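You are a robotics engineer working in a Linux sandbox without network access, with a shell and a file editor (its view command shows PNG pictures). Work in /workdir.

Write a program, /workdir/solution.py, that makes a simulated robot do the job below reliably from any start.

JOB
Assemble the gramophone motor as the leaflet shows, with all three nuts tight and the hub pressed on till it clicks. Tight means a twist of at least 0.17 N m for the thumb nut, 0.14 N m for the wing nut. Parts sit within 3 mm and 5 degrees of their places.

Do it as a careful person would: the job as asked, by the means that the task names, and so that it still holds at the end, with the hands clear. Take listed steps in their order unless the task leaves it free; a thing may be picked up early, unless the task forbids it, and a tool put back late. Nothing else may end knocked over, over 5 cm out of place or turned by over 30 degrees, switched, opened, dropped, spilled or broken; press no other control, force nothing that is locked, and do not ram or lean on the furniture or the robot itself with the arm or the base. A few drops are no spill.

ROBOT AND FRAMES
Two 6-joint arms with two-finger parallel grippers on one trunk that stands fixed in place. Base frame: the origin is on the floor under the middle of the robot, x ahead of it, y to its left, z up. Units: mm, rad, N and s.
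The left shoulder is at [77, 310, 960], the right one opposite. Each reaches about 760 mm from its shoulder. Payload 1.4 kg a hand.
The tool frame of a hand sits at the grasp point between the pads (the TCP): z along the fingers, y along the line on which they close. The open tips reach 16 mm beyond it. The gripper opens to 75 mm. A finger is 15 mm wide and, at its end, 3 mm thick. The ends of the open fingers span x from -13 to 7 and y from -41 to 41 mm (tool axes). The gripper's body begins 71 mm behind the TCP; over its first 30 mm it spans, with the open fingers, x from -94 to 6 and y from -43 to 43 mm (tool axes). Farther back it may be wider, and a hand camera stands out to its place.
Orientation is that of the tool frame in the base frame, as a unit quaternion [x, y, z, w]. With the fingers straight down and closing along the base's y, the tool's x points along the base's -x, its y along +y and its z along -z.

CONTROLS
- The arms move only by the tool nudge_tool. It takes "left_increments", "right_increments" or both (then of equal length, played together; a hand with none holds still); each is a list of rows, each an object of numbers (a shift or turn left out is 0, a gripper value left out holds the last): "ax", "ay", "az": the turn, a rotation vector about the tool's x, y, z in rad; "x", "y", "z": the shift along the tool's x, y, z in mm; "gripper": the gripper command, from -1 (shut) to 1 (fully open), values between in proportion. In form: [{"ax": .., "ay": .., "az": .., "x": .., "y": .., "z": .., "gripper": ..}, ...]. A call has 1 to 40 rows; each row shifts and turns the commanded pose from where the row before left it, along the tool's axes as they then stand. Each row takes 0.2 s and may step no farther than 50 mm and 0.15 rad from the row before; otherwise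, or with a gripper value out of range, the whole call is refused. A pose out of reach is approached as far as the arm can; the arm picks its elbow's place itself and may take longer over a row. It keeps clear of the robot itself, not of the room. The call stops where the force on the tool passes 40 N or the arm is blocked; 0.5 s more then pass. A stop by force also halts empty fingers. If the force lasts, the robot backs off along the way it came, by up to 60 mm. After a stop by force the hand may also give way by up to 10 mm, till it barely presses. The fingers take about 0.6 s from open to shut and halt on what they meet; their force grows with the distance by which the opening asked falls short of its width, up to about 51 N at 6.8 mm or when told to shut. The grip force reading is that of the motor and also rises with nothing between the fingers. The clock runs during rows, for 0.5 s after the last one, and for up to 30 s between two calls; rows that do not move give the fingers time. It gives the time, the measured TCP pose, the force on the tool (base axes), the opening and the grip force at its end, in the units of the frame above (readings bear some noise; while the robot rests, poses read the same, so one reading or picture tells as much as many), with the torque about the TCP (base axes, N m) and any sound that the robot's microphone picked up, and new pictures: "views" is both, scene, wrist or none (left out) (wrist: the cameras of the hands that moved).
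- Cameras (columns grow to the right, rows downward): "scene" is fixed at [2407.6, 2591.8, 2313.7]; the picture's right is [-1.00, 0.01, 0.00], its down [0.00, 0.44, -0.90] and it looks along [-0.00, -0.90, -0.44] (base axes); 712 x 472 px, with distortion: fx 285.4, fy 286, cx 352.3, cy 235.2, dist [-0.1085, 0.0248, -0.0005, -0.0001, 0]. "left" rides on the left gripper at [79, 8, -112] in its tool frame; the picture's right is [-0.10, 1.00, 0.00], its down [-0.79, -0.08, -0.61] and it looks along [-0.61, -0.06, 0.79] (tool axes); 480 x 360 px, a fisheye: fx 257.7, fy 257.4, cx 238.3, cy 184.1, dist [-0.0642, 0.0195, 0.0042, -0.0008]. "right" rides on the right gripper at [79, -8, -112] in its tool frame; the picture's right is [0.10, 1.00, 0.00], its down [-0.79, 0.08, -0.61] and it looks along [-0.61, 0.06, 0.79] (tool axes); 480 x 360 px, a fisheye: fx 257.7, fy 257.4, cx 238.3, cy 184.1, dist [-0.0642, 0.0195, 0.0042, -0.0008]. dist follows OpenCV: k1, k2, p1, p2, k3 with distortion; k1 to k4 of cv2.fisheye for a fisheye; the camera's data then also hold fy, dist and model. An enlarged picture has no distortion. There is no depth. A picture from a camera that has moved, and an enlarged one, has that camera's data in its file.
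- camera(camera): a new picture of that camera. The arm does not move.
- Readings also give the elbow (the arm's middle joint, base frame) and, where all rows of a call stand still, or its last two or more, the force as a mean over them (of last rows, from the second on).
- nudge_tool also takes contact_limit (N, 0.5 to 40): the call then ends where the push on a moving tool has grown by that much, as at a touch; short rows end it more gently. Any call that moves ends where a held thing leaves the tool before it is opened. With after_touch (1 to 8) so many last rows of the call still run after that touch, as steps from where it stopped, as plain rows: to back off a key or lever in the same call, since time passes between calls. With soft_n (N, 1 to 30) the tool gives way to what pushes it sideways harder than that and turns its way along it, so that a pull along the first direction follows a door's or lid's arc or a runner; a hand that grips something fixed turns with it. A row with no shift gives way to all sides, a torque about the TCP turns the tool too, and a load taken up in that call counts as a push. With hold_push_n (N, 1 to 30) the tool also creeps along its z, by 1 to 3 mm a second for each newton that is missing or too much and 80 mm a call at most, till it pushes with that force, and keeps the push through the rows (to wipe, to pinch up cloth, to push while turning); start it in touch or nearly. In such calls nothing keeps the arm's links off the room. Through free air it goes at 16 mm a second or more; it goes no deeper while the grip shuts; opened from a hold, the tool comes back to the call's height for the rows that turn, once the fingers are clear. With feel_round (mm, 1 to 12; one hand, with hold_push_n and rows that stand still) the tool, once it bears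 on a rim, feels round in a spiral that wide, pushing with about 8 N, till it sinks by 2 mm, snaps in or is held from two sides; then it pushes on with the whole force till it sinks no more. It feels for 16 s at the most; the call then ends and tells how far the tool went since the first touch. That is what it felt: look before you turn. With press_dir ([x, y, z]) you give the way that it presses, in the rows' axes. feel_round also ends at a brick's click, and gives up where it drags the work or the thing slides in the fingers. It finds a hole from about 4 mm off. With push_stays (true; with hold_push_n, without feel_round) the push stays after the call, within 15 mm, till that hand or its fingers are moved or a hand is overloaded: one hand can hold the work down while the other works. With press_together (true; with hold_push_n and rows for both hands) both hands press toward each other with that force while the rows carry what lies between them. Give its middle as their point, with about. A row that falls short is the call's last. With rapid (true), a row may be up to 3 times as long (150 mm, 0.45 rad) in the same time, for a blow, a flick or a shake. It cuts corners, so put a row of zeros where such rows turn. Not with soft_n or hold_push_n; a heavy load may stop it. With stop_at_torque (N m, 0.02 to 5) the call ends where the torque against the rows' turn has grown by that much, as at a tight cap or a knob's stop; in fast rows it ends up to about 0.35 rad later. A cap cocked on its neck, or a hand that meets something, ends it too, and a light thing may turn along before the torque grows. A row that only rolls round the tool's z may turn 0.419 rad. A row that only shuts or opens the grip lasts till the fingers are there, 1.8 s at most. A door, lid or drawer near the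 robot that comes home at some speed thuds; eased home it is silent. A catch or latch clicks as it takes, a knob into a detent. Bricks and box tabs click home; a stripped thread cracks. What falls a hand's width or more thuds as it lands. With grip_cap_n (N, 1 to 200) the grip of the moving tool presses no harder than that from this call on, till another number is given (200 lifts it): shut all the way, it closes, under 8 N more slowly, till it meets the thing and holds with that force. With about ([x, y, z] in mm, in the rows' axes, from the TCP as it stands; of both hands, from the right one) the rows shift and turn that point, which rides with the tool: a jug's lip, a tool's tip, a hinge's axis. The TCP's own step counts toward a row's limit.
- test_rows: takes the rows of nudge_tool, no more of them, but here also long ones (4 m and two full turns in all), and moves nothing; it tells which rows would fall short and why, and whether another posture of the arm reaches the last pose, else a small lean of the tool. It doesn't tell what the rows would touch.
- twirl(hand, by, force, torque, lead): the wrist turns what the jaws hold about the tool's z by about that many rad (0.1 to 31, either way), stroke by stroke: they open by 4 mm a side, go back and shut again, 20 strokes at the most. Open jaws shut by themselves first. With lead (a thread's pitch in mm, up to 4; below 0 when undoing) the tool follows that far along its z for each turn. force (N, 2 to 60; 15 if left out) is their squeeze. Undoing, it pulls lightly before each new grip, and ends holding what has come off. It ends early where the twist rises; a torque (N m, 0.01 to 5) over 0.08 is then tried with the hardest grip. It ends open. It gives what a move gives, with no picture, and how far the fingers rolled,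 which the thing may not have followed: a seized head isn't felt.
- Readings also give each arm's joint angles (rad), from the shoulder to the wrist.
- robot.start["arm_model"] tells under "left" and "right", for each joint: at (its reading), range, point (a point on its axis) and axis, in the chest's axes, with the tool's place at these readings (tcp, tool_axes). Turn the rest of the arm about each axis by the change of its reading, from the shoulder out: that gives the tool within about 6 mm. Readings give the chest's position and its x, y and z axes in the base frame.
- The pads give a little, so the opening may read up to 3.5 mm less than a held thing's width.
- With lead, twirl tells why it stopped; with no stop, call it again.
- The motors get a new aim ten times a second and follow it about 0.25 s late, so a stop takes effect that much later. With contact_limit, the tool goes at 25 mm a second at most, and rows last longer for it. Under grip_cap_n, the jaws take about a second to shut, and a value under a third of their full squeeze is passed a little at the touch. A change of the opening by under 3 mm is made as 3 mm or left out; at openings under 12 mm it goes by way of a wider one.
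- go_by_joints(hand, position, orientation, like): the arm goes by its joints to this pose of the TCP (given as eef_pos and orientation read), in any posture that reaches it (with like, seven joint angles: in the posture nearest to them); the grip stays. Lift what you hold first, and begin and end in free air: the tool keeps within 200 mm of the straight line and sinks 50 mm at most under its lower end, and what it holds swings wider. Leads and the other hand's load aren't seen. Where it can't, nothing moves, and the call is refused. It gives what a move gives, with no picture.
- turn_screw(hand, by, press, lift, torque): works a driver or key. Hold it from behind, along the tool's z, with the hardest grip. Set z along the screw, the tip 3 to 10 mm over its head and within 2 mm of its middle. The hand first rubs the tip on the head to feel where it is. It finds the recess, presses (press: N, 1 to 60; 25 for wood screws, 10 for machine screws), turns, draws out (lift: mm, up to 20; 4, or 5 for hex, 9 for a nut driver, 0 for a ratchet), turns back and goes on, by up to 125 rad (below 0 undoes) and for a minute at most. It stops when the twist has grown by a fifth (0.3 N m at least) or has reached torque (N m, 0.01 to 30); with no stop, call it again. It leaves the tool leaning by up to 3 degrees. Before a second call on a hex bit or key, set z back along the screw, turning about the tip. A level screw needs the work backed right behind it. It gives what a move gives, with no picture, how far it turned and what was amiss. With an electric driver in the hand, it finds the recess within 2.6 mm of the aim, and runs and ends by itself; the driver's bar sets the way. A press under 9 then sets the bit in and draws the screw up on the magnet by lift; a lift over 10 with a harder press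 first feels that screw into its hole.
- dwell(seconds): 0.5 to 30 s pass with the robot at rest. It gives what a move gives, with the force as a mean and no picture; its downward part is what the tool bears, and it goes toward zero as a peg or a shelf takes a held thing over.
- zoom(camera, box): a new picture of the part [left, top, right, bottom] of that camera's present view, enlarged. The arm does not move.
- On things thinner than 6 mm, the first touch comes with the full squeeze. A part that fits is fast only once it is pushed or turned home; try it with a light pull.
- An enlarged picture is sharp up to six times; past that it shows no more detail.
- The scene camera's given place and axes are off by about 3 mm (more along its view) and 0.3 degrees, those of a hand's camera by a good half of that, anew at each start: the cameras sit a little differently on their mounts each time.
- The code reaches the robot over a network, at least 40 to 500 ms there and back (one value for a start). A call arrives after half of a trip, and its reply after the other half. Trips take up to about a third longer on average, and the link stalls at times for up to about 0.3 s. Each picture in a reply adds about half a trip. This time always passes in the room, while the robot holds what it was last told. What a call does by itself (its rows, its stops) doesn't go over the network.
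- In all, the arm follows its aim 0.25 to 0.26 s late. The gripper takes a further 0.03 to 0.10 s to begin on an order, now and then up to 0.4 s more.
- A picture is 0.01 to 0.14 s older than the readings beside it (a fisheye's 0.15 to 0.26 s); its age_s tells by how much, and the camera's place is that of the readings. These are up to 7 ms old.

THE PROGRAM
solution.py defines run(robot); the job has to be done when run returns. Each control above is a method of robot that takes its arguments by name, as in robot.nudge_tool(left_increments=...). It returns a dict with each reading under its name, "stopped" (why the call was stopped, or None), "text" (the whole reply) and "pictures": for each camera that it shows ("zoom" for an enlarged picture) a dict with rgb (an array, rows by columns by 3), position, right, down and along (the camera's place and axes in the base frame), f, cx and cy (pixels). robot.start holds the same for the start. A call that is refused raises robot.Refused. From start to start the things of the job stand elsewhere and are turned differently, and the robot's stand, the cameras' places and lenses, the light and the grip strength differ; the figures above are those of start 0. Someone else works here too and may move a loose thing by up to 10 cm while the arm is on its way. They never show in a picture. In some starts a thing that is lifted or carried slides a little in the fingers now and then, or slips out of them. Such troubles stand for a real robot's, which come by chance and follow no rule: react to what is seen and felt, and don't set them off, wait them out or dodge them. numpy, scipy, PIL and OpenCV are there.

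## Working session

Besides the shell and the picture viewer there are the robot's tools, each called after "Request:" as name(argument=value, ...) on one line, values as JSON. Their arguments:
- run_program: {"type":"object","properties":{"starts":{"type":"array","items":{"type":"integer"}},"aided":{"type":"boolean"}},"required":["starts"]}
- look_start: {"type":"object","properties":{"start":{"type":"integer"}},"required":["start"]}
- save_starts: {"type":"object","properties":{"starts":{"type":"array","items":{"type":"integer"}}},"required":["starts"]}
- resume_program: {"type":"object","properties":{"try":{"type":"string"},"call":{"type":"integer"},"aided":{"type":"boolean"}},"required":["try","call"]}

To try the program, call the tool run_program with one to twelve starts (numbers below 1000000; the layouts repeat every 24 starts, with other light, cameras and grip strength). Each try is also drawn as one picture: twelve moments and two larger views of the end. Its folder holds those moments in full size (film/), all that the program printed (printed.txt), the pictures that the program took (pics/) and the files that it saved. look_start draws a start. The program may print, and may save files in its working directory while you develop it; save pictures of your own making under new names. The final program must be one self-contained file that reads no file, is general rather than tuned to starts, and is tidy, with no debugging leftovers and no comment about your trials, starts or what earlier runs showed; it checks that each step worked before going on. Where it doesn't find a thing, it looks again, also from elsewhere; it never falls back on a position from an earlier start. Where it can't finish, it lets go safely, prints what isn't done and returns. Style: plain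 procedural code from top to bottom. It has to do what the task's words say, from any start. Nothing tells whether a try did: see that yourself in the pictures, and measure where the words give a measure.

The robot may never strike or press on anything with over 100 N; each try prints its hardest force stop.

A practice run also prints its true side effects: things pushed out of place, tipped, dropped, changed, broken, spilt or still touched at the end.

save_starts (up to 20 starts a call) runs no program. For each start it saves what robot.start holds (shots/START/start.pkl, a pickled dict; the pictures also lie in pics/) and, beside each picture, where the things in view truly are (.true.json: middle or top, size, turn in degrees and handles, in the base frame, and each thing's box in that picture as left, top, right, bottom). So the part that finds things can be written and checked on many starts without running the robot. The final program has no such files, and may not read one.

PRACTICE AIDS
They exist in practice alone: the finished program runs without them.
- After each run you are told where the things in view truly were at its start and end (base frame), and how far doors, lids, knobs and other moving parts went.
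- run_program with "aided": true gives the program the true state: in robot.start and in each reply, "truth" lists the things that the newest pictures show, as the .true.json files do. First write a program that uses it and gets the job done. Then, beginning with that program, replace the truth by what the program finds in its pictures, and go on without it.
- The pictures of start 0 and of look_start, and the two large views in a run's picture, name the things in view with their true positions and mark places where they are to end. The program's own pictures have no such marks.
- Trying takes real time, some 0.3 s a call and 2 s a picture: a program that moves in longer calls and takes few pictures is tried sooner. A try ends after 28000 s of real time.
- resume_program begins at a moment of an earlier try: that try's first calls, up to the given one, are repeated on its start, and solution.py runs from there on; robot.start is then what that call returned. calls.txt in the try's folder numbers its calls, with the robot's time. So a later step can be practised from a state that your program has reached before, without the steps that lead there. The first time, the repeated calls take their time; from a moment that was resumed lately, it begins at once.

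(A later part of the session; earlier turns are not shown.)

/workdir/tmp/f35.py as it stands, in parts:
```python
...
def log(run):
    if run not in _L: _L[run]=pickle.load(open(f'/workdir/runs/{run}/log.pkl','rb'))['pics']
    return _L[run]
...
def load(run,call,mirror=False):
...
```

```bash
cd /workdir; tmp/f 038_start80 438 530 200 | head -120
```

```text
[440 t=694] ov139 bed_offset right score 0.61/1280 moved [-0.5 -0.7 1.5 -0. -0.5 0. ] 
[441 t=694] ov140 HEIGHT right thumb nut 5.7 score 0.55 [0.1 -100. 98.6] head 30 tilt 0 TRUE [0. -100. 99.] d [-0. 0. 0.] yaw -83.0 tilt 0
[441 t=694] TURN right thumb nut right reach 104
[442 t=698] travel right miss [-4.9 -1.2 -1.9 -0.1 0.3 -0. ] gap 32.5 
[443 t=698] ov141 bed_offset right score 0.61/1262 moved [-1.1 -0.1 0.6 -0. -0.4 -0.3] 
[445 t=702] swing to 104 at 104 gap 32.4/32.5 grip 0.0 stop False miss [-4.8 -0.4 -0.1 0.1 0.1 0. ] Tz -0.03 Fz -0.4
[446 t=706] swing to -104 at -103 gap 20.2/21.9 grip 8.8 stop False miss [-0.8 -1.2 0.3 0.3 -0.4 -0. ] Tz 0.07 Fz -0.1
[447 t=709] swing to 104 at 104 gap 32.4/32.0 grip 0.1 stop False miss [-4.8 -0.5 -0.1 0.3 0.1 0. ] Tz -0.04 Fz -0.7
[448 t=712] swing to -104 at -103 gap 20.2/23.1 grip 19.6 stop False miss [-0.9 -0.8 0.3 0.1 -0.6 0. ] Tz 0.03 Fz -0.3
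[449 t=715] swing to 104 at 104 gap 32.4/33.2 grip 0.1 stop False miss [-5.3 0.8 -1. 0. 0.2 0.1] Tz -0.02 Fz -1.1
[450 t=719] swing to -104 at -103 gap 20.2/21.9 grip 9.8 stop False miss [-0.7 -2.1 0.2 0. -0.9 0.1] Tz 0.06 Fz 0.6
[451 t=722] swing to 104 at 104 gap 32.4/32.0 grip 0.0 stop False miss [-4.6 -0.7 -2. 0.2 0.2 0. ] Tz -0.05 Fz -1.3
[452 t=725] swing to -104 at -104 gap 20.2/23.0 grip 19.6 stop False miss [-1.5 -0.4 -1.1 0. -0.8 0. ] Tz 0.08 Fz 1.1
[453 t=728] swing to 104 at 104 gap 32.4/33.0 grip 0.5 stop False miss [-5.6 -0.7 -0.2 0.1 -0. 0. ] Tz -0.08 Fz 0.0
[454 t=732] swing to -104 at -103 gap 20.2/21.9 grip 9.6 stop False miss [-1.4 0.2 0.8 0.3 -1.1 0.1] Tz 0.09 Fz 0.2
[455 t=735] swing to 104 at 104 gap 32.4/32.0 grip 0.3 stop False miss [-5.2 -0.3 -1. -0.1 -0.3 -0. ] Tz -0.06 Fz -0.7
[456 t=739] swing to -104 at -103 gap 20.2/21.9 grip 9.9 stop False miss [-1.2 -1.2 0.2 0.2 -1.3 0.2] Tz 0.05 Fz 1.3
[457 t=742] swing to 104 at 104 gap 32.4/32.0 grip 0.3 stop False miss [-5.5 0.4 -1.2 -0.2 -0.4 -0. ] Tz -0.03 Fz 0.5
[458 t=746] swing to -104 at -103 gap 20.2/21.9 grip 10.4 stop False miss [-1. -1.8 0.2 -0.1 -1.3 0.2] Tz 0.04 Fz -0.1
[459 t=749] swing to 104 at 104 gap 32.4/32.0 grip 0.3 stop False miss [-5.1 -0.8 -1.3 -0.1 -0.1 0. ] Tz -0.04 Fz 0.3
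[460 t=752] swing to -104 at -104 gap 20.2/21.9 grip 10.0 stop False miss [-1.5 -0.3 0.2 0.2 -1.3 0.2] Tz 0.06 Fz 1.9
[461 t=755] swing to 104 at 104 gap 32.4/32.1 grip 0.4 stop False miss [-5.3 -1.6 -0.8 -0.3 -0.4 -0. ] Tz -0.05 Fz -0.2
[462 t=759] swing to -104 at -103 gap 20.2/21.9 grip 10.2 stop False miss [-1.6 1. 0.8 0.7 -1.7 0.3] Tz 0.05 Fz 0.9
[463 t=762] swing to 104 at 104 gap 32.4/32.1 grip 0.8 stop False miss [-4.4 -2.8 -0.8 -0.2 -0.9 -0.1] Tz -0.03 Fz -0.5
[464 t=765] swing to -104 at -103 gap 20.2/21.9 grip 9.4 stop False miss [-2.1 3. 0.7 0.9 -1.8 0.3] Tz 0.08 Fz 0.1
[465 t=768] swing to 104 at 105 gap 32.4/32.0 grip 0.2 stop False miss [-3.6 -20.6 -2.3 -3.7 -0.6 0.4] Tz -0.1 Fz 1.3
[466 t=773] swing to -104 at -105 gap 20.2/19.7 grip 0.0 stop False miss [-18. 13.1 -3.3 2.6 2. -0.5] Tz 0.11 Fz 1.8
[467 t=776] swing to 104 at 104 gap 32.4/32.8 grip 0.0 stop False miss [-4.4 -2. -1.4 -0.1 -0.9 -0.1] Tz -0.03 Fz 0.0
[468 t=779] swing to -104 at -103 gap 20.2/23.1 grip 16.7 stop False miss [-2.1 2.5 -0.3 0.6 -1.8 0.3] Tz 0.09 Fz -0.4
[469 t=782] swing to 104 at 105 gap 32.4/32.0 grip 0.0 stop False miss [-5.6 -22.1 -2.5 -4. -0.6 0.5] Tz -0.09 Fz 1.0
[470 t=786] swing to -104 at -105 gap 20.2/19.9 grip 0.1 stop False miss [-17.2 14. -1.8 2.8 1.2 -0.3] Tz 0.08 Fz -1.1
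[471 t=789] swing to 104 at 106 gap 32.4/31.8 grip 0.0 stop False miss [-8.1 -23. -3.2 -4.4 0. 0.7] Tz -0.14 Fz 2.5
[472 t=794] swing to -104 at -105 gap 20.2/19.7 grip 0.1 stop False miss [-19.4 11.9 -3.4 2.3 1.9 -0.5] Tz 0.09 Fz -0.1
[473 t=797] swing to 104 at 105 gap 32.4/32.6 grip 0.0 stop False miss [-4.2 -21.1 -2.3 -3.9 -0.9 0.4] Tz -0.13 Fz -0.1
[474 t=802] swing to -104 at -105 gap 20.2/20.6 grip 0.0 stop False miss [-18.6 12.8 -2.8 2.5 1.7 -0.5] Tz 0.06 Fz 0.8
[475 t=804] swing to 104 at 105 gap 32.4/32.5 grip 0.1 stop False miss [-6.7 -22.7 -3.2 -4.2 -0.9 0.5] Tz -0.15 Fz -2.2
[476 t=808] swing to -104 at -105 gap 20.2/20.6 grip 0.2 stop False miss [-18.8 13.3 -3.9 2.5 1.6 -0.4] Tz 0.05 Fz 2.9
[477 t=811] swing to 104 at 105 gap 32.4/32.1 grip 0.0 stop False miss [-7.7 -22.9 -3.4 -4.7 -0.7 0.6] Tz -0.06 Fz 3.5
[478 t=816] swing to -104 at -105 gap 20.2/20.2 grip 0.1 stop False miss [-17.9 13.8 -2.2 2.7 1.2 -0.3] Tz 0.1 Fz -0.5
[479 t=820] swing to 104 at 106 gap 32.4/32.1 grip 0.2 stop False miss [-8.8 -23.6 -3.3 -4.2 -0.5 0.5] Tz -0.1 Fz 0.6
[480 t=823] swing to -104 at -105 gap 20.2/20.1 grip 0.1 stop False miss [-19. 12.2 -4. 2.3 1.1 -0.3] Tz 0.08 Fz 0.0
[481 t=826] swing to 104 at 106 gap 32.4/32.0 grip 0.1 stop False miss [-10.2 -23.5 -5. -4.5 -0.1 0.7] Tz -0.1 Fz 0.4
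[482 t=830] swing to -104 at -105 gap 20.2/19.9 grip 0.0 stop False miss [-19.2 11.6 -4.1 2.4 1.4 -0.4] Tz 0.07 Fz 0.0
[483 t=834] swing to 104 at 105 gap 32.4/32.6 grip 0.0 stop False miss [-9.7 -23.3 -4.4 -4.4 -0.2 0.6] Tz -0.12 Fz 1.3
[484 t=838] swing to -104 at -105 gap 20.2/19.7 grip 0.0 stop False miss [-18.4 12.7 -3.1 2.4 1.2 -0.3] Tz 0.05 Fz -1.7
[485 t=841] swing to 104 at 106 gap 32.4/32.5 grip 0.0 stop False miss [-11. -23.4 -4.5 -4.6 -0.2 0.7] Tz -0.12 Fz -0.7
[486 t=846] swing to -104 at -105 gap 20.2/20.6 grip 0.1 stop False miss [-19.2 12.1 -4.1 2.2 1.1 -0.3] Tz 0.07 Fz 0.4
[487 t=849] swing to 104 at 105 gap 32.4/32.5 grip 0.1 stop False miss [-11.4 -23.7 -4.7 -4.4 -0.3 0.6] Tz -0.08 Fz -0.1
[488 t=853] swing to -104 at -105 gap 20.2/20.2 grip 0.2 stop False miss [-19.7 11.7 -4.3 2.2 1.2 -0.3] Tz 0.09 Fz 0.6
[489 t=856] swing to 104 at 106 gap 32.4/32.1 grip 0.0 stop False miss [-11.7 -23.4 -4.7 -4.4 -0.1 0.7] Tz -0.09 Fz 0.2
[490 t=861] swing to -104 at -105 gap 20.2/20.2 grip 0.0 stop False miss [-19.2 12. -3.7 2. 1. -0.3] Tz 0.04 Fz -0.1
[491 t=864] swing to 104 at 106 gap 32.4/32.0 grip 0.0 stop False miss [-12.3 -23.7 -4.4 -4.5 -0.3 0.6] Tz -0.12 Fz 1.3
[492 t=867] swing to -104 at -104 gap 20.2/20.1 grip 0.1 stop False miss [-20.4 11.3 -4.3 2. 1.1 -0.3] Tz 0.1 Fz 1.8
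[493 t=870] swing to 104 at 106 gap 32.4/31.8 grip 0.1 stop False miss [-13.9 -22.5 -6.2 -4.4 -0.4 0.6] Tz -0.14 Fz -0.9
[494 t=875] swing to -104 at -105 gap 20.2/19.7 grip 0.1 stop False miss [-20.4 11.3 -4. 2. 0.5 -0.2] Tz 0.07 Fz 1.4
[495 t=878] swing to 104 at 106 gap 32.4/32.6 grip 0.1 stop False miss [-13.8 -23. -5.2 -4.2 0.2 0.7] Tz -0.11 Fz 0.1
[496 t=882] swing to -104 at -104 gap 20.2/19.7 grip 0.0 stop False miss [-20. 11.2 -4.7 1.8 0.6 -0.2] Tz 0.08 Fz -0.7
[497 t=885] swing to 104 at 106 gap 32.4/32.5 grip 0.1 stop False miss [-14.7 -22.9 -5.7 -4.6 0.1 0.7] Tz -0.12 Fz 0.5
[498 t=889] swing to -104 at -104 gap 20.2/20.6 grip 0.2 stop False miss [-20.5 11.2 -4.7 2.1 0.6 -0.2] Tz 0.06 Fz 0.4
[499 t=892] swing to 104 at 105 gap 32.4/32.5 grip 0.1 stop False miss [-14.6 -22.9 -5.2 -4.5 -0.2 0.6] Tz -0.16 Fz -0.8
[500 t=897] swing to -104 at -105 gap 20.2/20.4 grip 0.3 stop False miss [-20.6 11.4 -4. 2. 1. -0.3] Tz 0.1 Fz 0.2
[501 t=900] swing to 104 at 106 gap 32.4/32.1 grip 0.0 stop False miss [-15.1 -23.6 -5.2 -4.5 -0.2 0.6] Tz -0.14 Fz 1.2
[502 t=904] swing to -104 at -104 gap 20.2/20.2 grip 0.1 stop False miss [-20.7 10.6 -4.9 1.9 0.4 -0.2] Tz 0.05 Fz -0.6
[503 t=907] swing to 104 at 106 gap 32.4/32.0 grip 0.1 stop False miss [-18. -21.9 -5.6 -4.5 0.1 0.7] Tz -0.11 Fz -2.9
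[504 t=911] swing to -104 at -104 gap 20.2/20.1 grip 0.0 stop False miss [-21.9 10.2 -5.5 1.4 0.5 -0.2] Tz 0.06 Fz 1.0
[505 t=914] swing to 104 at 106 gap 32.4/32.0 grip 0.1 stop False miss [-19.4 -21.9 -6.5 -4.3 0.4 0.7] Tz -0.14 Fz 1.7
[506 t=918] swing to -104 at -104 gap 20.2/19.7 grip 0.0 stop False miss [-21.3 11.2 -4.2 1.7 0.2 -0.1] Tz 0.07 Fz 0.8
[507 t=921] swing to 104 at 106 gap 32.4/32.6 grip 0.1 stop False miss [-20.2 -22.2 -6.3 -4.5 0.2 0.7] Tz -0.07 Fz 3.2
[508 t=926] swing to -104 at -105 gap 20.2/19.7 grip 0.0 stop False miss [-22.1 9.8 -4.9 1.6 0.7 -0.2] Tz 0.04 Fz -0.8
[509 t=929] swing to 104 at 106 gap 32.4/32.5 grip 0.1 stop False miss [-19.3 -22. -6.6 -4.5 0.2 0.7] Tz -0.08 Fz 0.4
[510 t=933] swing to -104 at -104 gap 20.2/20.6 grip 0.7 stop False miss [-23.1 9.3 -5.6 1.3 0.5 -0.2] Tz 0.06 Fz 2.1
[511 t=936] swing to 104 at 106 gap 32.4/32.5 grip 0.0 stop False miss [-26.2 -11.9 -9. -2.9 1.7 0.7] Tz -0.05 Fz -1.0
[512 t=940] swing to -104 at -104 gap 20.2/20.4 grip 0.0 stop False miss [-22.1 10.3 -4.8 1.7 0.1 -0.1] Tz 0.03 Fz -0.4
[513 t=943] swing to 104 at 105 gap 32.4/32.3 grip 0.1 stop False miss [-28. -9.9 -8.7 -2.7 2. 0.7] Tz -0.08 Fz 0.6
[514 t=946] swing to -104 at -104 gap 20.2/20.2 grip 0.0 stop False miss [-25.5 3.7 -5.4 0.4 0.8 -0.3] Tz 0.08 Fz 0.5
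[515 t=950] swing to 104 at 105 gap 32.4/32.1 grip 0.0 stop False miss [-27.6 -9.7 -7.8 -2.3 1.6 0.6] Tz -0.06 Fz -1.3
[516 t=954] swing to -104 at -104 gap 20.2/20.2 grip 0.1 stop False miss [-24.6 8.4 -5.7 1.3 0.5 -0.2] Tz 0.05 Fz 1.8
[519 t=959] PLAN pawl left cost 2.6 leans 20 20 from [-65.01 224.98 4.98] to SEAT
[521 t=966] travel left miss [-1.3 0.1 -2.4 0.3 0.1 0.7] gap 32.0 
[522 t=966] ov142 identify left ['pawl'] [-65.01 224.98 4.98] -> True (pawl merit 0.54 score 0.62 [-62.9 225.1 3.7] head -131 tilt 1 TRUE [-61. 224. 5.] d [2. -1. 1.] yaw -29.0 tilt 0)
[524 t=969] ov143 refit left pawl score 0.67/325 moved [0.4 0.8 0. -1.1 -0. -1. ] [-62.6 225.9 3.8] head -132 tilt 1 TRUE [-61. 224. 5.] d [2. -2. 1.] yaw -29.0 tilt 0
[525 t=970] steer drop 0.0 miss [0.7 -0.2 0.2 -0.4 0.2 -0.3] z 19.0 slack 1.0 Fz 0.8
[526 t=972] steer drop 2.5 miss [-0.3 -0.4 1.3 0.1 0.1 0.1] z 17.8 slack 5.2 Fz 3.1
[528 t=974] took pawl True gap 9.2 grip force 51.4
[529 t=977] travel left miss [1.3 -1.1 -3.2 0.3 0.2 0.2] gap 9.2 weight -0.8
[530 t=977] ov144 held pawl True score 0.50 moved [0.6 -0.3 0.2 -2.3 0. -6.4] gap 9.2 [2. 25.4 118.9] head 174 tilt 0 TRUE [2. 25. 119.] d [0. -0. 0.] yaw -83.0 tilt 0
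```

```bash
cd /workdir; cat src/40_arm.py
```

```text
# ---------------------------------------------------------------- the hands

FULL_GAP = 75.0
FINGER = [(16, -6.5, 3), (-12, -32, 8), (-40, -67, 20), (-48, -88, 24), (-57, -88, 26)]   # z, back x, thickness
FINGER_FRONT, TIP = 6.0, 16.0
STIFFNESS = np.array([80e3, 80e3, 80e3, 10e3, 10e3, 10e3])     # of the joints, N mm per rad


class Stuck(Exception):
    """The job cannot be carried on."""


class Slipped(Exception):
    """The held part has left the fingers."""


def finger_slice(z, back, thickness, gap, side):
    return oblong(back, FINGER_FRONT, side * gap / 2, side * (gap / 2 + thickness), z)


def make_hand(gap):
    """The hand as its own camera sees it, in the tool's frame; its edges are the fingers' outlines."""
    m = solid()
    for side in (1, -1):
        slices = [finger_slice(z, back - 1, thickness + 1.5, gap - 0.6, side) for z, back, thickness in FINGER]
        add_hull(m, np.vstack(slices[:2]))
        add_hull(m, np.vstack(slices[1:]))
    add_hull(m, np.vstack([oblong(-94, 8, -70, 70, z) for z in (-56, -200)]))
    return m


def make_finger_outlines(gap):
    m = solid()
    inner = [(6, 0.3, 16), (-6.5, 0.3, 16), (-32, 1.5, -12), (-50, 3.4, -28.6)]
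    outer = [(6, 3.0, 15), (6, 8.0, -12), (6, 13.6, -25), (6, 19.75, -40)]
    for side in (1, -1):
        for line, way in ((inner, -side), (outer, side)):
            points = (np.array(line) + [0, gap / 2, 0]) * [1, side, 1]
            m.lumps.append(points)
                add_line(m, a, b, (1, 0, 0), (1, 0, 0), bright=(0, way, 0))
    return m


def box_skin(low, high, spacing):
    axes = [np.linspace(a, b, int(np.ceil((b - a) / spacing)) + 1) for a, b in zip(low, high)]
    points = np.stack(np.meshgrid(*axes), -1).reshape(-1, 3)
    return points[((points == low) | (points == high)).any(1)]


@lru_cache(maxsize=200)
def hand_points(gap):
    """Points all over the hand, in the tool's frame."""
    z, back, thickness = np.array(FINGER)[::-1].T
    points = []
    for level in np.r_[16:-12:-2.0, -12:-58:-4.0]:
        corners = finger_slice(level, np.interp(level, z, back), np.interp(level, z, thickness), gap, 1)
        for a, b in zip(corners, np.roll(corners, -1, 0)):
            points.append(np.linspace(a, b, int(np.linalg.norm(b - a) / 3.5) + 1, endpoint=False))
    half_width = max(48, gap / 2 + 26)
    body = box_skin((-94, -half_width, -102), (8, half_width, -60), 6.5)
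    camera = apply(pose(rot([0, -0.66, 0]), (87, 0, -122)), box_skin((-14, -22, -14), (14, 22, 14), 6.5))
    strut = box_skin((8, -12, -138), (75, 12, -120), 8)
    wrist = box_skin((-80, -36, -230), (-8, 36, -110), 18)
    fingers = np.vstack(points)
    return np.vstack([fingers, fingers * [1, -1, 1], body[body[:, 2] > -102], camera, strut, wrist])


def note_reading(reply):
    job.reading = reply
    job.clicked |= any(sound in str(reply.get('heard')) for sound in ('snap', 'click'))
    job.read_poses = {hand: pose(forward(hand, np.delete(reply[hand + '_joint angles'], 2))[:3, :3],
                                 reply[hand + '_eef_pos']) for hand in HANDS}


def reading_joints(hand):
    return backward(hand, job.read_poses[hand])


def gap_of(hand):
    return job.reading[hand + '_finger_gap']


def camera_pose(picture):
    u, _, vt = np.linalg.svd(np.array([picture['right'], picture['down'], picture['along']], float).T)
    return pose(u @ vt, picture['position'])


# ---------------------------------------------------------------- where the hands truly are
# The motors' readings are off by degrees. Every sight of the bed goes into one estimate of the
# robot's place and, for each arm, of its joints' offsets and sag, its shoulder and its camera.

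OFFSET, SAG, SHOULDER, MOUNT = slice(0, 6), slice(6, 12), slice(12, 18), slice(18, 24)
BASE_SPREAD = np.r_[200, 200, 50, 0.04, 0.04, 0.3]
ARM_SPREAD = np.r_[0.015, 0.02, 0.02, 0.04, 0.04, 0.05, 1e-4, 0.01, 0.01, 0.01, 0.01, 1e-4,
                   1.5, 1.5, 1.5, 0.003, 0.003, 0.003, 0.4, 0.4, 0.4, 0.004, 0.004, 0.004]
ARM_SHARE = {'left': np.r_[0:6, 6:30], 'right': np.r_[0:6, 30:54]}
SIGHT_NOISE = np.diag(np.square([0.6, 0.6, 0.6, 0.002, 0.002, 0.004]))


def joint_errors(q, errors):
    a, b, c = q[1], q[1] + q[2] - ELBOW_BEND, q[1] + q[2] + q[3]
    levers = np.array([0, np.sin(a) + np.sin(b) - 1, np.sin(b) - 1, np.sin(c), np.cos(c) * np.cos(q[4]), 0])
    return errors[OFFSET] + errors[SAG] * levers


def arm_base(hand, x):
    """The frame of an arm's readings in the bed's frame."""
    return twist(x[:6]) @ job.first_guess @ twist(x[6:][SHOULDER], shoulder(hand))


def true_pose(hand, q, x):
    return arm_base(hand, x) @ forward(hand, q + joint_errors(q, x[6:]))


def true_camera(hand, q, x):
    return true_pose(hand, q, x) @ twist(x[6:][MOUNT]) @ job.mounts[hand]


def estimate(hand):
    return job.errors[ARM_SHARE[hand]]


def tool_pose(hand):
    return true_pose(hand, reading_joints(hand), estimate(hand))


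def mount_of(hand):
    return twist(estimate(hand)[6:][MOUNT]) @ job.mounts[hand]


def joints_for(hand, T):
    """The joint readings at which the tool is truly at T."""
    q, errors = backward(hand, inv(job.bases[hand]) @ T), estimate(hand)[6:]
    return q - joint_errors(q - errors[OFFSET], errors)


def room_in_joints(q):
    """How far the joints are from their limits; a nearly straight elbow counts as a limit."""
    return min((q - JOINT_LOW).min(), (JOINT_HIGH - q).min(), (q[2] - ELBOW_BEND - 0.2) / 3)


def update_estimate(rounds):
    belief = 1 / np.r_[BASE_SPREAD, ARM_SPREAD, ARM_SPREAD] ** 2
    for _ in range(rounds):
        info, pull = np.diag(belief), -belief * job.errors
        for hand, q, camera, pivot, weight in job.sights:
            x = estimate(hand)
            miss = untwist(true_camera(hand, q, x) @ inv(camera), pivot)
            J = np.array([untwist(true_camera(hand, q, x + dx) @ inv(camera), pivot) - miss
                          for dx in 1e-5 * np.eye(len(x))]).T / 1e-5
            weight = weight / (1 + (miss @ weight @ miss) / 16) ** min(len(job.sights) / 6, 1)
            info[np.ix_(ARM_SHARE[hand], ARM_SHARE[hand])] += J.T @ weight @ J
            pull[ARM_SHARE[hand]] -= J.T @ weight @ miss
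        job.errors = job.errors + np.linalg.solve(info, pull)
    job.bases = {hand: arm_base(hand, estimate(hand)) for hand in HANDS}


def note_sight(view, bed_fit, rounds=1):
    """Takes in where a picture showed the bed."""
    weight = np.linalg.inv(np.linalg.inv(bed_fit.info / 10 + 1e-6 * np.eye(6)) + SIGHT_NOISE)
    back = inv(bed_fit.pose)
    job.sights.append((view.hand, view.joints, back @ view.camera, apply(back, bed_fit.pivot), weight))
    update_estimate(rounds)


# ---------------------------------------------------------------- pictures

def hand_view(hand, picture, rgb, f, centre):
    job.read_poses[hand] = camera_pose(picture) @ inv(job.lenses[hand]['mount'])
    view = make_view(rgb, f, centre, tool_pose(hand) @ mount_of(hand))
    view.hand, view.joints, view.tool = hand, reading_joints(hand), tool_pose(hand)
    view.blockers = [(make_hand(gap_of(hand)), view.tool)]
    return view


def in_tool_frame(view):
    back = inv(view.tool)
    return SimpleNamespace(**{**vars(view), 'camera': back @ view.camera,
                              'blockers': [(m, back @ T) for m, T in view.blockers]})


def fisheye_pixels(hand, directions):
    lens = job.lenses[hand]
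    off_axis = np.hypot(directions[..., 0], directions[..., 1]) + 1e-9
    angle = np.arctan2(off_axis, directions[..., 2])
    bent = angle * np.polyval([*lens['dist'][3::-1], 1], angle ** 2)
    return (bent / off_axis)[..., None] * directions[..., :2] * lens['f'] + [lens['cx'], lens['cy']]


def wide_look(hand):
    """The whole picture of a hand's camera, straightened."""
    picture = job.robot.camera(camera=hand)['pictures'][hand]
    f, centre = 330.0, (560.0, 300.0)
    u, v = np.meshgrid(np.arange(1120.0), np.arange(520.0))
    source = fisheye_pixels(hand, np.dstack([u - centre[0], v - centre[1], np.full(u.shape, f)]))
    rgb = cv2.remap(picture['rgb'], source.astype(np.float32), None, cv2.INTER_CUBIC, borderMode=cv2.BORDER_REPLICATE)
    view = hand_view(hand, picture, rgb, f, centre)
    from_middle = source - (239.5, 179.5)
    view.keep *= (abs(from_middle) < (238, 178)).all(2) & (np.linalg.norm(from_middle, axis=2) < 262)
    return view


def look(hand, point, width):
    """An enlarged picture, about width mm across, around a point."""
    target = apply(inv(tool_pose(hand) @ mount_of(hand)), point)
    half = np.clip(130 * width / np.linalg.norm(target), 35, 150)
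    u, v = np.clip(fisheye_pixels(hand, target), half, np.array([480, 360]) - half)
    box = [int(round(edge)) for edge in (u - half, v - half, u + half, v + half)]
    picture = job.robot.zoom(camera=hand, box=box)['pictures']['zoom']
    return hand_view(hand, picture, picture['rgb'], picture['f'], (picture['cx'], picture['cy']))


# ---------------------------------------------------------------- keeping clear of things

CELL, CORNER, CELLS = 1.5, np.array([-330.0, -750.0]), (570, 1000)


def cells_of(points):
    return np.clip(np.round((points[..., :2] - CORNER) / CELL).astype(int), 0, np.array(CELLS) - 1)


def standing_things(without=()):
    """All things whose place is known, as (solid, pose)."""
    return [(thing.solid, thing.pose) for name, thing in job.things.items()
            if thing.pose is not None and name not in without]


def relief(things, margin):
    """A map of how high the things rise, widened by the margin or, if that is below zero, narrowed."""
    heights = np.full(CELLS, TABLE_TOP, np.float32)
    lumps = [apply(T, corners) for m, T in things for corners in m.lumps]
    for corners in sorted(lumps, key=lambda corners: corners[:, 2].max()):
        rim = cv2.convexHull(np.round((corners[:, 1::-1] - CORNER[::-1]) / CELL * 8).astype(np.int32))
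        cv2.fillConvexPoly(heights, rim, float(corners[:, 2].max()), cv2.LINE_8, 3)
    size = 2 * int(round(abs(margin) / CELL)) + 1
    disc = cv2.getStructuringElement(cv2.MORPH_ELLIPSE, (size, size))
    return cv2.dilate(heights, disc) if margin > 0 else cv2.erode(heights, disc)


def level_under(heights, points):
    cells = cells_of(points)
    return heights[cells[..., 0], cells[..., 1]]


def clearance(heights, points):
    return (points[..., 2] - level_under(heights, points)).min(-1)


def near_trunk(hand, T, points, margin=9.0):
    """Tells whether the robot would keep its hand from a pose, to spare its own trunk."""
    return apply(forward(hand, joints_for(hand, T)), points)[:, 0].min() < 157 + margin


# ---------------------------------------------------------------- moving

def row_between(A, B):
    step = untwist(inv(A) @ B)
    return dict(zip(('x', 'y', 'z', 'ax', 'ay', 'az'), map(float, step.round(7))))


def blend(A, B, share):
    turn = rotvec(A[:3, :3].T @ B[:3, :3])
    return pose(A[:3, :3] @ rot(share * turn), A[:3, 3] + share * (B[:3, 3] - A[:3, 3]))


def paced(poses, stride):
    """Poses along a path, at most stride mm and a row's turn apart, closer at both ends."""
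    steps = np.array([untwist(inv(A) @ B) for A, B in zip(poses, poses[1:])])
    lengths = np.maximum(np.linalg.norm(steps[:, :3], axis=1) / stride, np.linalg.norm(steps[:, 3:], axis=1) / 0.145)
    marks = np.r_[0, np.cumsum(lengths + 1e-9)]
    count = int(np.ceil(marks[-1] + 1))
    paces = np.ones(count)
    paces[[0, -1]] = 0.5
    places = np.interp(np.cumsum(paces) / paces.sum() * marks[-1], marks, np.arange(len(marks)))
    starts = np.minimum(places.astype(int), len(poses) - 2)
    return [blend(poses[i], poses[i + 1], place - i) for i, place in zip(starts, places)]


def send(hand, aims, gap=None, **options):
    """Leads the commanded pose through the aims, in the robot's frame. Gives why it stopped, or None."""
    aims = [within_limits(hand, A) for A in aims]
    for first in range(0, len(aims), 40):
        batch = [job.aims[hand]] + aims[first:first + 40]
        rows = [row_between(A, B) for A, B in zip(batch, batch[1:])]
        if gap is not None:
            rows[0]['gripper'] = float(np.clip(2 * gap / FULL_GAP - 1, -1, 1))
        note_reading(job.robot.nudge_tool(**{hand + '_increments': rows}, **options))
        job.aims[hand] = batch[-1]
        if job.reading['stopped']:
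            job.aims[hand] = job.read_poses[hand]
        if job.held is not None and (gap_of(job.held.hand) < job.held.gap - 3 or 'left the tool' in str(job.reading['stopped'])):
            raise Slipped(f'the {job.held.name} slipped out')
        if job.reading['stopped']:
            return job.reading['stopped']
    return None


def aim_for(hand, T, push=0.0):
    """The command under which the soft arm, with what it holds, rests at T and pushes down so hard."""
    q, point = joints_for(hand, T), np.array([0, 0, TIP])
    if job.held is not None and job.held.hand == hand:
        thing = job.things[job.held.name]
        point, push = middle_of(thing.solid, job.held.pose), push - thing.weight
    heights = np.array([apply(forward(hand, q + dq), point)[2] for dq in np.vstack([np.zeros(6), 1e-5 * np.eye(6)])])
    return forward(hand, q - push * (heights[1:] - heights[0]) / 1e-5 / STIFFNESS)


def glide(hand, poses, stride=45.0, gap=None, push=0.0, **options):
    """Takes the tool along straight lines through poses in the bed's frame; at the last it pushes down."""
    aims = [aim_for(hand, T) for T in poses] + ([aim_for(hand, poses[-1], push)] if push else [])
    return send(hand, paced([job.aims[hand]] + aims, stride), gap, **options)


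def miss_of(hand, goal):
    """The shift and the turn that would take the tool to the goal."""
    T = tool_pose(hand)
    return untwist(goal @ inv(T), T[:3, 3])


def steps_between(A, B, stride):
    step = untwist(inv(A) @ B)
    count = int(np.ceil(np.linalg.norm(step[:3]) / stride + np.linalg.norm(step[3:]) / 0.1))
    return [blend(A, B, (i + 1) / count) for i in range(count)]


def steer(hand, goal, drop=0.0, push=0.0, stride=4.0, gain=0.65, **options):
    """Makes up for most of the way that the tool lies off the goal, and lowers it by drop on top.
    Then it pushes down harder than before by push."""
    R, A = job.bases[hand][:3, :3].T, job.aims[hand]
    step = gain * miss_of(hand, goal) - np.r_[drop * UP, 0, 0, 0]
    B = twist(np.r_[R @ step[:3], R @ step[3:]], A[:3, 3]) @ A
    C = aim_for(hand, goal, push) @ inv(aim_for(hand, goal)) @ B
    return send(hand, steps_between(A, B, stride) + (steps_between(B, C, stride) if push else []), **options)


def level_with(hand, goal):
    """The goal at the tool's present height."""
    return shift(0, 0, -miss_of(hand, goal)[2]) @ goal


def set_gap(hand, gap, **options):
    send(hand, [job.aims[hand]], gap, **options)


def drawn_in(hand, T):
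    """The pose, moved toward the shoulder till the arm reaches it, and turned as the wrist allows."""
    inward = unit((apply(job.bases[hand], shoulder(hand)) - T[:3, 3]) * [1, 1, 0])
    for _ in range(50):
        q = joints_for(hand, T)
        if room_in_joints(q) > 0.01:
            break
        if q[2] < ELBOW_BEND + 0.25:
            T = pose(p=5 * inward) @ T
        else:
            T = pose(true_pose(hand, np.clip(q, JOINT_LOW + 0.04, JOINT_HIGH - 0.04), estimate(hand))[:3, :3], T[:3, 3])
    return T


def route(hand, start, goal, points, heights, headroom=18.0):
    """Poses from start to goal: even in the joints, and arched over whatever stands between."""
    q0, q1 = joints_for(hand, start), joints_for(hand, drawn_in(hand, goal))
    count = int(max(np.linalg.norm(goal[:3, 3] - start[:3, 3]) / 15, abs(q1 - q0).max() / 0.1)) + 2
    poses = [true_pose(hand, q, estimate(hand)) for q in np.linspace(q0, q1, count)]
    for _ in range(3):
        levels = np.array([T[2, 3] + max(0, headroom - clearance(heights, apply(T, points))) for T in poses])
        arch = np.minimum(np.maximum.accumulate(levels), np.maximum.accumulate(levels[::-1])[::-1])
        arch = np.max([level - 12 * abs(np.arange(count) - i) for i, level in enumerate(arch)], axis=0)
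        poses = [drawn_in(hand, shift(0, 0, level - T[2, 3]) @ T) for T, level in zip(poses, arch)]
    return poses + [drawn_in(hand, goal)]


def carried_points(hand):
    points = hand_points(gap_of(hand))
    if job.held is not None and job.held.hand == hand:
        skin = job.things[job.held.name].solid.edges[::6, POINT]
        points = np.vstack([points, apply(job.held.pose, skin), apply(job.held.pose, corners_of(job.things[job.held.name].solid))])
    return points


def go(hand, goal, gap=None):
    """Takes the hand over all things to a pose. Where it meets something, it goes on higher up."""
    points = np.vstack([carried_points(hand), hand_points(gap_of(hand) if gap is None else gap)])
    heights = np.maximum(relief(standing_things(), 15), BOARD_TOP + 15)
    for extra in (0, 40, 80):
        poses = route(hand, tool_pose(hand), goal, points, heights + extra)
        stopped = glide(hand, poses, 45.0 if job.held is None and not extra else 30.0, gap)
        if not stopped and np.linalg.norm(miss_of(hand, poses[-1])[:3]) < 25:
            return
        job.aims[hand] = aim_for(hand, tool_pose(hand))
    raise Stuck(f'the {hand} arm is held up on its way')


def travel(hand, goal, gap=None):
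    """Takes the hand to a pose, after getting the other hand out of the way."""
    for other in HANDS:
        if other != hand:
            park(other)
    job.parked[hand] = False
    go(hand, goal, gap)


def park(hand):
    if not job.parked[hand]:
        go(hand, job.bases[hand] @ pose(downward(0, 0), (260, 420 * HANDS[hand], 990)))
        job.parked[hand] = True
```

```bash
cd /workdir; ls runs/038_start80 | head -30; sed -n 455,475p runs/038_start80/calls.txt | cut -c1-260
```

```text
calls.txt
film
film.png
log.pkl
ov_001.jpg
ov_002.jpg
ov_003.jpg
ov_004.jpg
ov_005.jpg
ov_006.jpg
ov_007.jpg
ov_008.jpg
ov_009.jpg
ov_010.jpg
ov_011.jpg
ov_012.jpg
ov_013.jpg
ov_014.jpg
ov_015.jpg
ov_016.jpg
ov_017.jpg
ov_018.jpg
ov_019.jpg
ov_020.jpg
ov_021.jpg
ov_022.jpg
ov_023.jpg
ov_024.jpg
ov_025.jpg
ov_026.jpg
455 735.3 s nudge_tool
456 739.1 s nudge_tool
457 741.9 s nudge_tool
458 745.8 s nudge_tool
459 748.8 s nudge_tool
460 752.3 s nudge_tool
461 755.3 s nudge_tool
462 758.7 s nudge_tool
463 761.8 s nudge_tool
464 765.2 s nudge_tool
465 768.2 s nudge_tool
466 772.6 s nudge_tool
467 775.6 s nudge_tool
468 779.0 s nudge_tool
469 782.1 s nudge_tool
470 786.3 s nudge_tool
471 789.4 s nudge_tool
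472 794.0 s nudge_tool
473 797.0 s nudge_tool
474 801.7 s nudge_tool
475 804.5 s nudge_tool
```

```bash
cd /workdir; cat src/devhook.py | head -120; python3 - <<'E'
import pickle,numpy as np
L=pickle.load(open('runs/038_start80/log.pkl','rb'))
print(type(L),len(L)); print(type(L[0]), L[0] if len(str(L[0]))<600 else str(L[0])[:600])
E
```

```text
# ======== DEV HOOK ========
import pickle, time, os, sys, traceback
np.set_printoptions(precision=2, suppress=True, linewidth=200)
DEV = SimpleNamespace(calls=0, moves=[], n=0, t0=time.time(), last=None, pics=[], truth={}, origin=None, view=None, sim=0.0, result=None)
def note_truth(rep):
    tr = rep.get('truth')
    if not tr: return
    tr = tr['things'] if isinstance(tr, dict) else tr
    for t in tr:
        if t['name'] == 'motor bed': DEV.origin = np.array([t['centre'][0], t['centre'][1], 752.0])
    DEV.truth_now = tr
TRUE_NAMES = {'barrel': 'spring barrel', 'spindle': 'turntable spindle', 'brake': 'speed brake', 'left pillar': 'pillar', 'right pillar': 'pillar', 'bridge': 'motor bridge',
              'left thumb nut': 'thumb nut', 'right thumb nut': 'thumb nut', 'ratchet': 'ratchet wheel', 'hub': 'turntable hub'}
def true_text(name, T):
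    if DEV.origin is None or T is None: return ''
    c = middle_of(job.things[name].solid, T)
    ts = [t for t in DEV.truth_now if t['name'] == TRUE_NAMES.get(name, name)]
    if not ts: return 'TRUE unseen'
    t = min(ts, key=lambda t: np.linalg.norm(t['centre'] - DEV.origin - c))
    return f"TRUE {t['centre'] - DEV.origin} d {(t['centre'] - DEV.origin - c).round(0)} yaw {t['yaw']} tilt {t['tilt']}"
def pose_text(name, T=None):
    T = job.things[name].pose if T is None else T
    if T is None: return 'None'
    return f"{middle_of(job.things[name].solid, T).round(1)} head {heading(T)/DEG:.0f} tilt {angle_between(T[:3,2],UP)/DEG:.0f} " + true_text(name, T)
class Spy:
    def __init__(s, r): s.r = r; s.start = r.start; s.Refused = r.Refused; DEV.truth_now = []; note_truth(r.start)
    def __getattr__(s, name):
        def f(**k):
            DEV.calls += 1; t = time.time(); rep = getattr(s.r, name)(**k); DEV.last = rep; DEV.sim += time.time() - t; note_truth(rep)
            if name not in ('zoom', 'camera', 'test_rows'):
                DEV.moves.append(dict(call=DEV.calls, name=name, args=k, rep={a: b for a, b in rep.items() if a not in ('pictures', 'truth')}))
                if rep.get('stopped'): say('STOPPED', rep['stopped'])
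                if rep.get('heard'): say('HEARD', rep['heard'])
            return rep
        return f
def say(*a):
    print(f"[{DEV.calls} t={job.reading['clock']:.0f} r={time.time()-DEV.t0:.0f}/{DEV.sim:.0f}]", *a, flush=True)
def overlay(view, items, text='', k=2, blockers=(), marks=()):
    k = 1 if view.rgb.shape[1] > 1000 else k
    im = cv2.resize((255 * (view.rgb[:, :, ::-1] / 255.) ** 0.75).astype(np.uint8), None, fx=k, fy=k, interpolation=cv2.INTER_CUBIC)
    for i, (m, T) in enumerate(items):
        e = outline(view, m, T, [o for j, o in enumerate(items) if j != i] + list(blockers), spacing=4)
        if not len(e): continue
        for p, w in zip(in_picture(view, e, T)[0], matches(view, e, T, 1.3)[2]):
            cv2.circle(im, tuple(np.round(((p + 0.5) * k - 0.5) * 8).astype(int)), 9, (0, 255, 0) if w > 0.3 else (255, 0, 255), -1, cv2.LINE_AA, 3)
    for i, p in enumerate(marks): cv2.circle(im, tuple(np.round(project(view, p) * k).astype(int)), 14, (0, 255, 255), 1, cv2.LINE_AA)
    im = np.ascontiguousarray(im[::-1, ::-1]); DEV.n += 1
    cv2.putText(im, f'{DEV.n} c{DEV.calls} {text}', (5, 32), 0, 1.1, (0, 0, 255), 2)
    cv2.imwrite(f'ov_{DEV.n:03d}.jpg', im, [cv2.IMWRITE_JPEG_QUALITY, 80]); DEV.pics[-1]['ov'] = DEV.n; return DEV.n
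def mm_deg(x): return np.asarray(x) * [1, 1, 1, 1 / DEG, 1 / DEG, 1 / DEG]
_note_sight = note_sight
def note_sight(view, f, rounds=1):
    n = overlay(view, [(assembly(), f.pose)], 'bed')
    _note_sight(view, f, rounds)
    h, q, cam, piv, w = job.sights[-1]
    say(f'ov{n} sight {h} score {f.score:.2f} off', mm_deg(untwist(f.pose, f.pivot)).round(1), 'resid', mm_deg(untwist(true_camera(h, q, estimate(h)) @ inv(cam), piv)).round(1))
_hand_view = hand_view
def hand_view(hand, picture, rgb, f, centre):
    v = DEV.view = _hand_view(hand, picture, rgb, f, centre)
    DEV.pics.append(dict(call=DEV.calls, hand=hand, wide=rgb.shape[1] > 1000, f=f, centre=centre, camera=v.camera, tool=v.tool, joints=v.joints, gap=gap_of(hand),
                         poses={n: (t.pose, t.fixed) for n, t in job.things.items()}, held=job.held and dict(vars(job.held)), truth=DEV.truth_now))
    return v
def checkpoint(tag):
    job.dev_calls, job.dev_origin = DEV.calls, DEV.origin
    pickle.dump({k: v for k, v in vars(job).items() if k not in ('robot', 'reading')}, open(f'state_{DEV.calls:04d}_{tag.replace(" ", "_")}.pkl', 'wb'))
    say('checkpoint', tag); dump()
def restore(robot, blob):
    import base64, zlib
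    vars(job).update(pickle.loads(zlib.decompress(base64.b64decode(blob)))); job.robot = robot; DEV.calls = job.dev_calls; DEV.origin = job.dev_origin
    job.reading = robot.start; job.clicked = getattr(job, 'clicked', False)
    fresh = {**make_parts(), **make_stands()}
    for n, t in fresh.items():
        t.pose, t.fixed = job.things[n].pose, job.things[n].fixed
        if hasattr(t, 'load'): t.load = job.things[n].load
    job.things.update(fresh); job.things['bed'].solid = make_bed()
def dump():
    pickle.dump(dict(moves=DEV.moves, pics=DEV.pics), open('log.pkl', 'wb'))
def slack(h): return (aim_for(h, tool_pose(h)) - job.aims[h])[2, 3]
def F(h): return np.array(job.reading[h+'_ft_force'])
def wrapfn(name, after):
    g = globals()
    if name not in g: return
    f = g[name]
    def w(*a, **k):
        r = f(*a, **k); after(r, *a, **k); return r
    g[name] = w
def _after_steer(r, h, goal, drop=0.0, **k):
    say(f'    steer drop {drop:.1f} miss', mm_deg(miss_of(h, goal)).round(1), f'z {tool_pose(h)[2,3]:.1f} slack {slack(h):.1f} Fz {F(h)[2]}')
wrapfn('steer', _after_steer)
_fit = fit
def fit(views, m, T, *a, **k):
    r = _fit(views, m, T, *a, **k); DEV.fit = (views[0], m, k.get('prior') if k.get('prior') is not None else T, r, k.get('blockers', ())); return r
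_tfit = thorough_fit
def thorough_fit(views, m, T, *a, **k):
    r = _tfit(views, m, T, *a, **k); DEV.fit = (views[0], m, k.get('prior') if k.get('prior') is not None else T, r, k.get('blockers', ())); return r
def score_at(v, m, T, bl=()):
    e = outline_in_phase(v, m, T, bl)
    return (matches(v, e, T, 1.3)[2] @ e[:, CREASE]) / (e[:, CREASE].sum() + 10) if len(e) else 0
def lag_weight(h):
    q = reading_joints(h); th = job.things[job.held.name]; p = middle_of(th.solid, job.held.pose)
    z = np.array([apply(forward(h, q + dq), p)[2] for dq in np.vstack([np.zeros(6), 1e-5 * np.eye(6)])]); g = (z[1:] - z[0]) / 1e-5 / STIFFNESS
    lag = backward(h, job.aims[h]) - q; w = 1 / np.array([3, 8, 8, 8, 4, 4]) ** 2
    return (g * w) @ lag / ((g * w) @ g)
def _after_travel(r, h, goal, *a, **k):
    say('  travel', h, 'miss', mm_deg(miss_of(h, goal)).round(1), 'gap', gap_of(h), f'weight {lag_weight(h):.1f}' if job.held else '')
wrapfn('travel', _after_travel)
def _after_take(r, name, mv):
    say('  took', name, r, 'gap', gap_of(mv.hand), 'grip force', job.reading[mv.hand + '_gripper_force'])
wrapfn('take', _after_take)
def _show(tag):
    def after(res, *a, **k):
        v, m, T, r, bl = DEV.fit; names = [x for x in a if isinstance(x, str)]
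        n = overlay(v, [(m, r.pose)], tag + ' ' + ' '.join(names), blockers=bl)
        say(f'  ov{n}', tag, *names, f'score {r.score:.2f}/{r.total:.0f} moved', mm_deg(untwist(r.pose @ inv(T), r.pivot)).round(1), pose_text(names[1]) if tag == 'refit' else '')
    return after
for _n in ('refit', 'bed_offset'): wrapfn(_n, _show(_n))
_refit_held = refit_held
def refit_held(*a, **k):
    before = job.held.pose; res = _refit_held(*a, **k); m = job.things[job.held.name].solid; v = in_tool_frame(DEV.view)
    n = overlay(v, [(m, job.held.pose)], 'held ' + job.held.name)
<class 'dict'> 2Traceback (most recent call last):
  File "<stdin>", line 3, in <module>
KeyError: 0
```

```bash
cd /workdir; cat src/10_math.py
```

```text
"""Assembles the gramophone motor. Lengths are in mm, angles in rad, poses are 4x4 matrices."""
from functools import lru_cache
from itertools import islice, product
from types import SimpleNamespace

import cv2
import numpy as np
from scipy.spatial import ConvexHull
from scipy.spatial.transform import Rotation

job = SimpleNamespace()     # what is known while the job runs; filled in by run()


# ---------------------------------------------------------------- poses

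UP = np.array([0.0, 0.0, 1.0])
DEG = np.pi / 180


def unit(v):
    v = np.asarray(v, float)
    return v / (np.linalg.norm(v, axis=-1, keepdims=True) + 1e-12)


def rot(v):
    return cv2.Rodrigues(np.asarray(v, float))[0]


def rotvec(R):
    return Rotation.from_matrix(R).as_rotvec()


def pose(R=np.eye(3), p=(0, 0, 0)):
    T = np.eye(4)
    T[:3, :3], T[:3, 3] = R, p
    return T


def shift(x, y, z):
    return pose(p=(x, y, z))


def spin(angle):
    return pose(rot([0, 0, angle]))


def inv(T):
    return pose(T[:3, :3].T, -T[:3, :3].T @ T[:3, 3])


def apply(T, points):
    return np.asarray(points, float) @ T[:3, :3].T + T[:3, 3]


def twist(x, pivot=np.zeros(3)):
    """The motion that turns by x[3:] about the pivot and shifts by x[:3]."""
    R = rot(x[3:])
    return pose(R, pivot + x[:3] - R @ pivot)


def untwist(T, pivot=np.zeros(3)):
    return np.r_[apply(T, pivot) - pivot, rotvec(T[:3, :3])]


def turn_onto(a, b):
    """The least rotation that takes direction a to direction b."""
    a, b = unit(a), unit(b)
    axis = np.cross(a, b)
    if np.linalg.norm(axis) < 1e-9:
        axis = np.cross(a, [0.6, 0.8, 0.0])
    return rot(unit(axis) * np.arccos(np.clip(a @ b, -1, 1)))


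def turned(T, R, pivot):
    return pose(R, pivot - R @ pivot) @ T


def angle_between(a, b):
    return np.arccos(np.clip(unit(a) @ unit(b), -1, 1))


def heading(T):
    return np.arctan2(T[1, 0], T[0, 0])


def wrap(angle, period=2 * np.pi):
    return (angle + period / 2) % period - period / 2


def downward(yaw, lean):
    """Fingers down with the camera behind them, facing yaw, the tips leaning forward by lean."""
    return rot([0, 0, yaw]) @ rot([0, -lean, 0]) @ np.diag([-1.0, 1.0, -1.0])


# ---------------------------------------------------------------- the arms' geometry

HANDS = {'left': 1.0, 'right': -1.0}
WRIST = np.array([-44.0, 0.0, -166.3])
UPPER_ARM, FOREARM, WRIST_LINK, ELBOW_BEND = 264.0, 252.2, 74.0, 0.2401
JOINT_LOW = np.array([-2.583, -1.536, ELBOW_BEND + 0.1, -1.536, 0.035, -2.059])
JOINT_HIGH = np.array([3.019, 2.059, 3.054, 1.536, 3.107, 2.059])


def shoulder(hand):
    return np.array([60.0, 300.0 * HANDS[hand], 960.0])


def forward(hand, q):
    """The tool's pose at six joint angles."""
    side = HANDS[hand]
    a, b, c = q[1], q[1] + q[2] - ELBOW_BEND, q[1] + q[2] + q[3]
    out = 20 + UPPER_ARM * np.sin(a) + FOREARM * np.sin(b) + WRIST_LINK * np.sin(c)
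    up = UPPER_ARM * np.cos(a) + FOREARM * np.cos(b) + WRIST_LINK * np.cos(c)
    swing = rot([0, 0, -side * q[0]])
    R = swing @ rot([0, c, 0]) @ rot([side * (np.pi / 2 - q[4]), 0, 0]) @ rot([0, 0, -side * q[5]])
    return pose(R, shoulder(hand) + swing @ [out, 0, up] - R @ WRIST)


def backward(hand, T):
    """The six joint angles for a pose of the tool; the elbow is straight if that is too far."""
    side = HANDS[hand]
    w = apply(T, WRIST) - shoulder(hand)
    swing = np.arctan2(w[1], w[0])
    R = rot([0, 0, -swing]) @ T[:3, :3]
    c = np.arctan2(R[0, 2], R[2, 2]) % (2 * np.pi)
    out = np.hypot(w[0], w[1]) - 20 - WRIST_LINK * np.sin(c)
    up = w[2] - WRIST_LINK * np.cos(c)
    cosine = min((out ** 2 + up ** 2 - UPPER_ARM ** 2 - FOREARM ** 2) / (2 * UPPER_ARM * FOREARM), 1.0)
    bend = np.arccos(cosine)
    a = np.arctan2(out, up) - np.arctan2(FOREARM * np.sin(bend), UPPER_ARM + FOREARM * cosine)
    return np.array([-side * swing, a, bend + ELBOW_BEND, c - a - bend - ELBOW_BEND,
                     np.pi / 2 + side * np.arcsin(np.clip(R[1, 2], -1, 1)),
                     -side * np.arctan2(R[1, 0], R[1, 1])])


def within_limits(hand, T):
    return forward(hand, np.clip(backward(hand, T), JOINT_LOW + 0.01, JOINT_HIGH - 0.01))
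```

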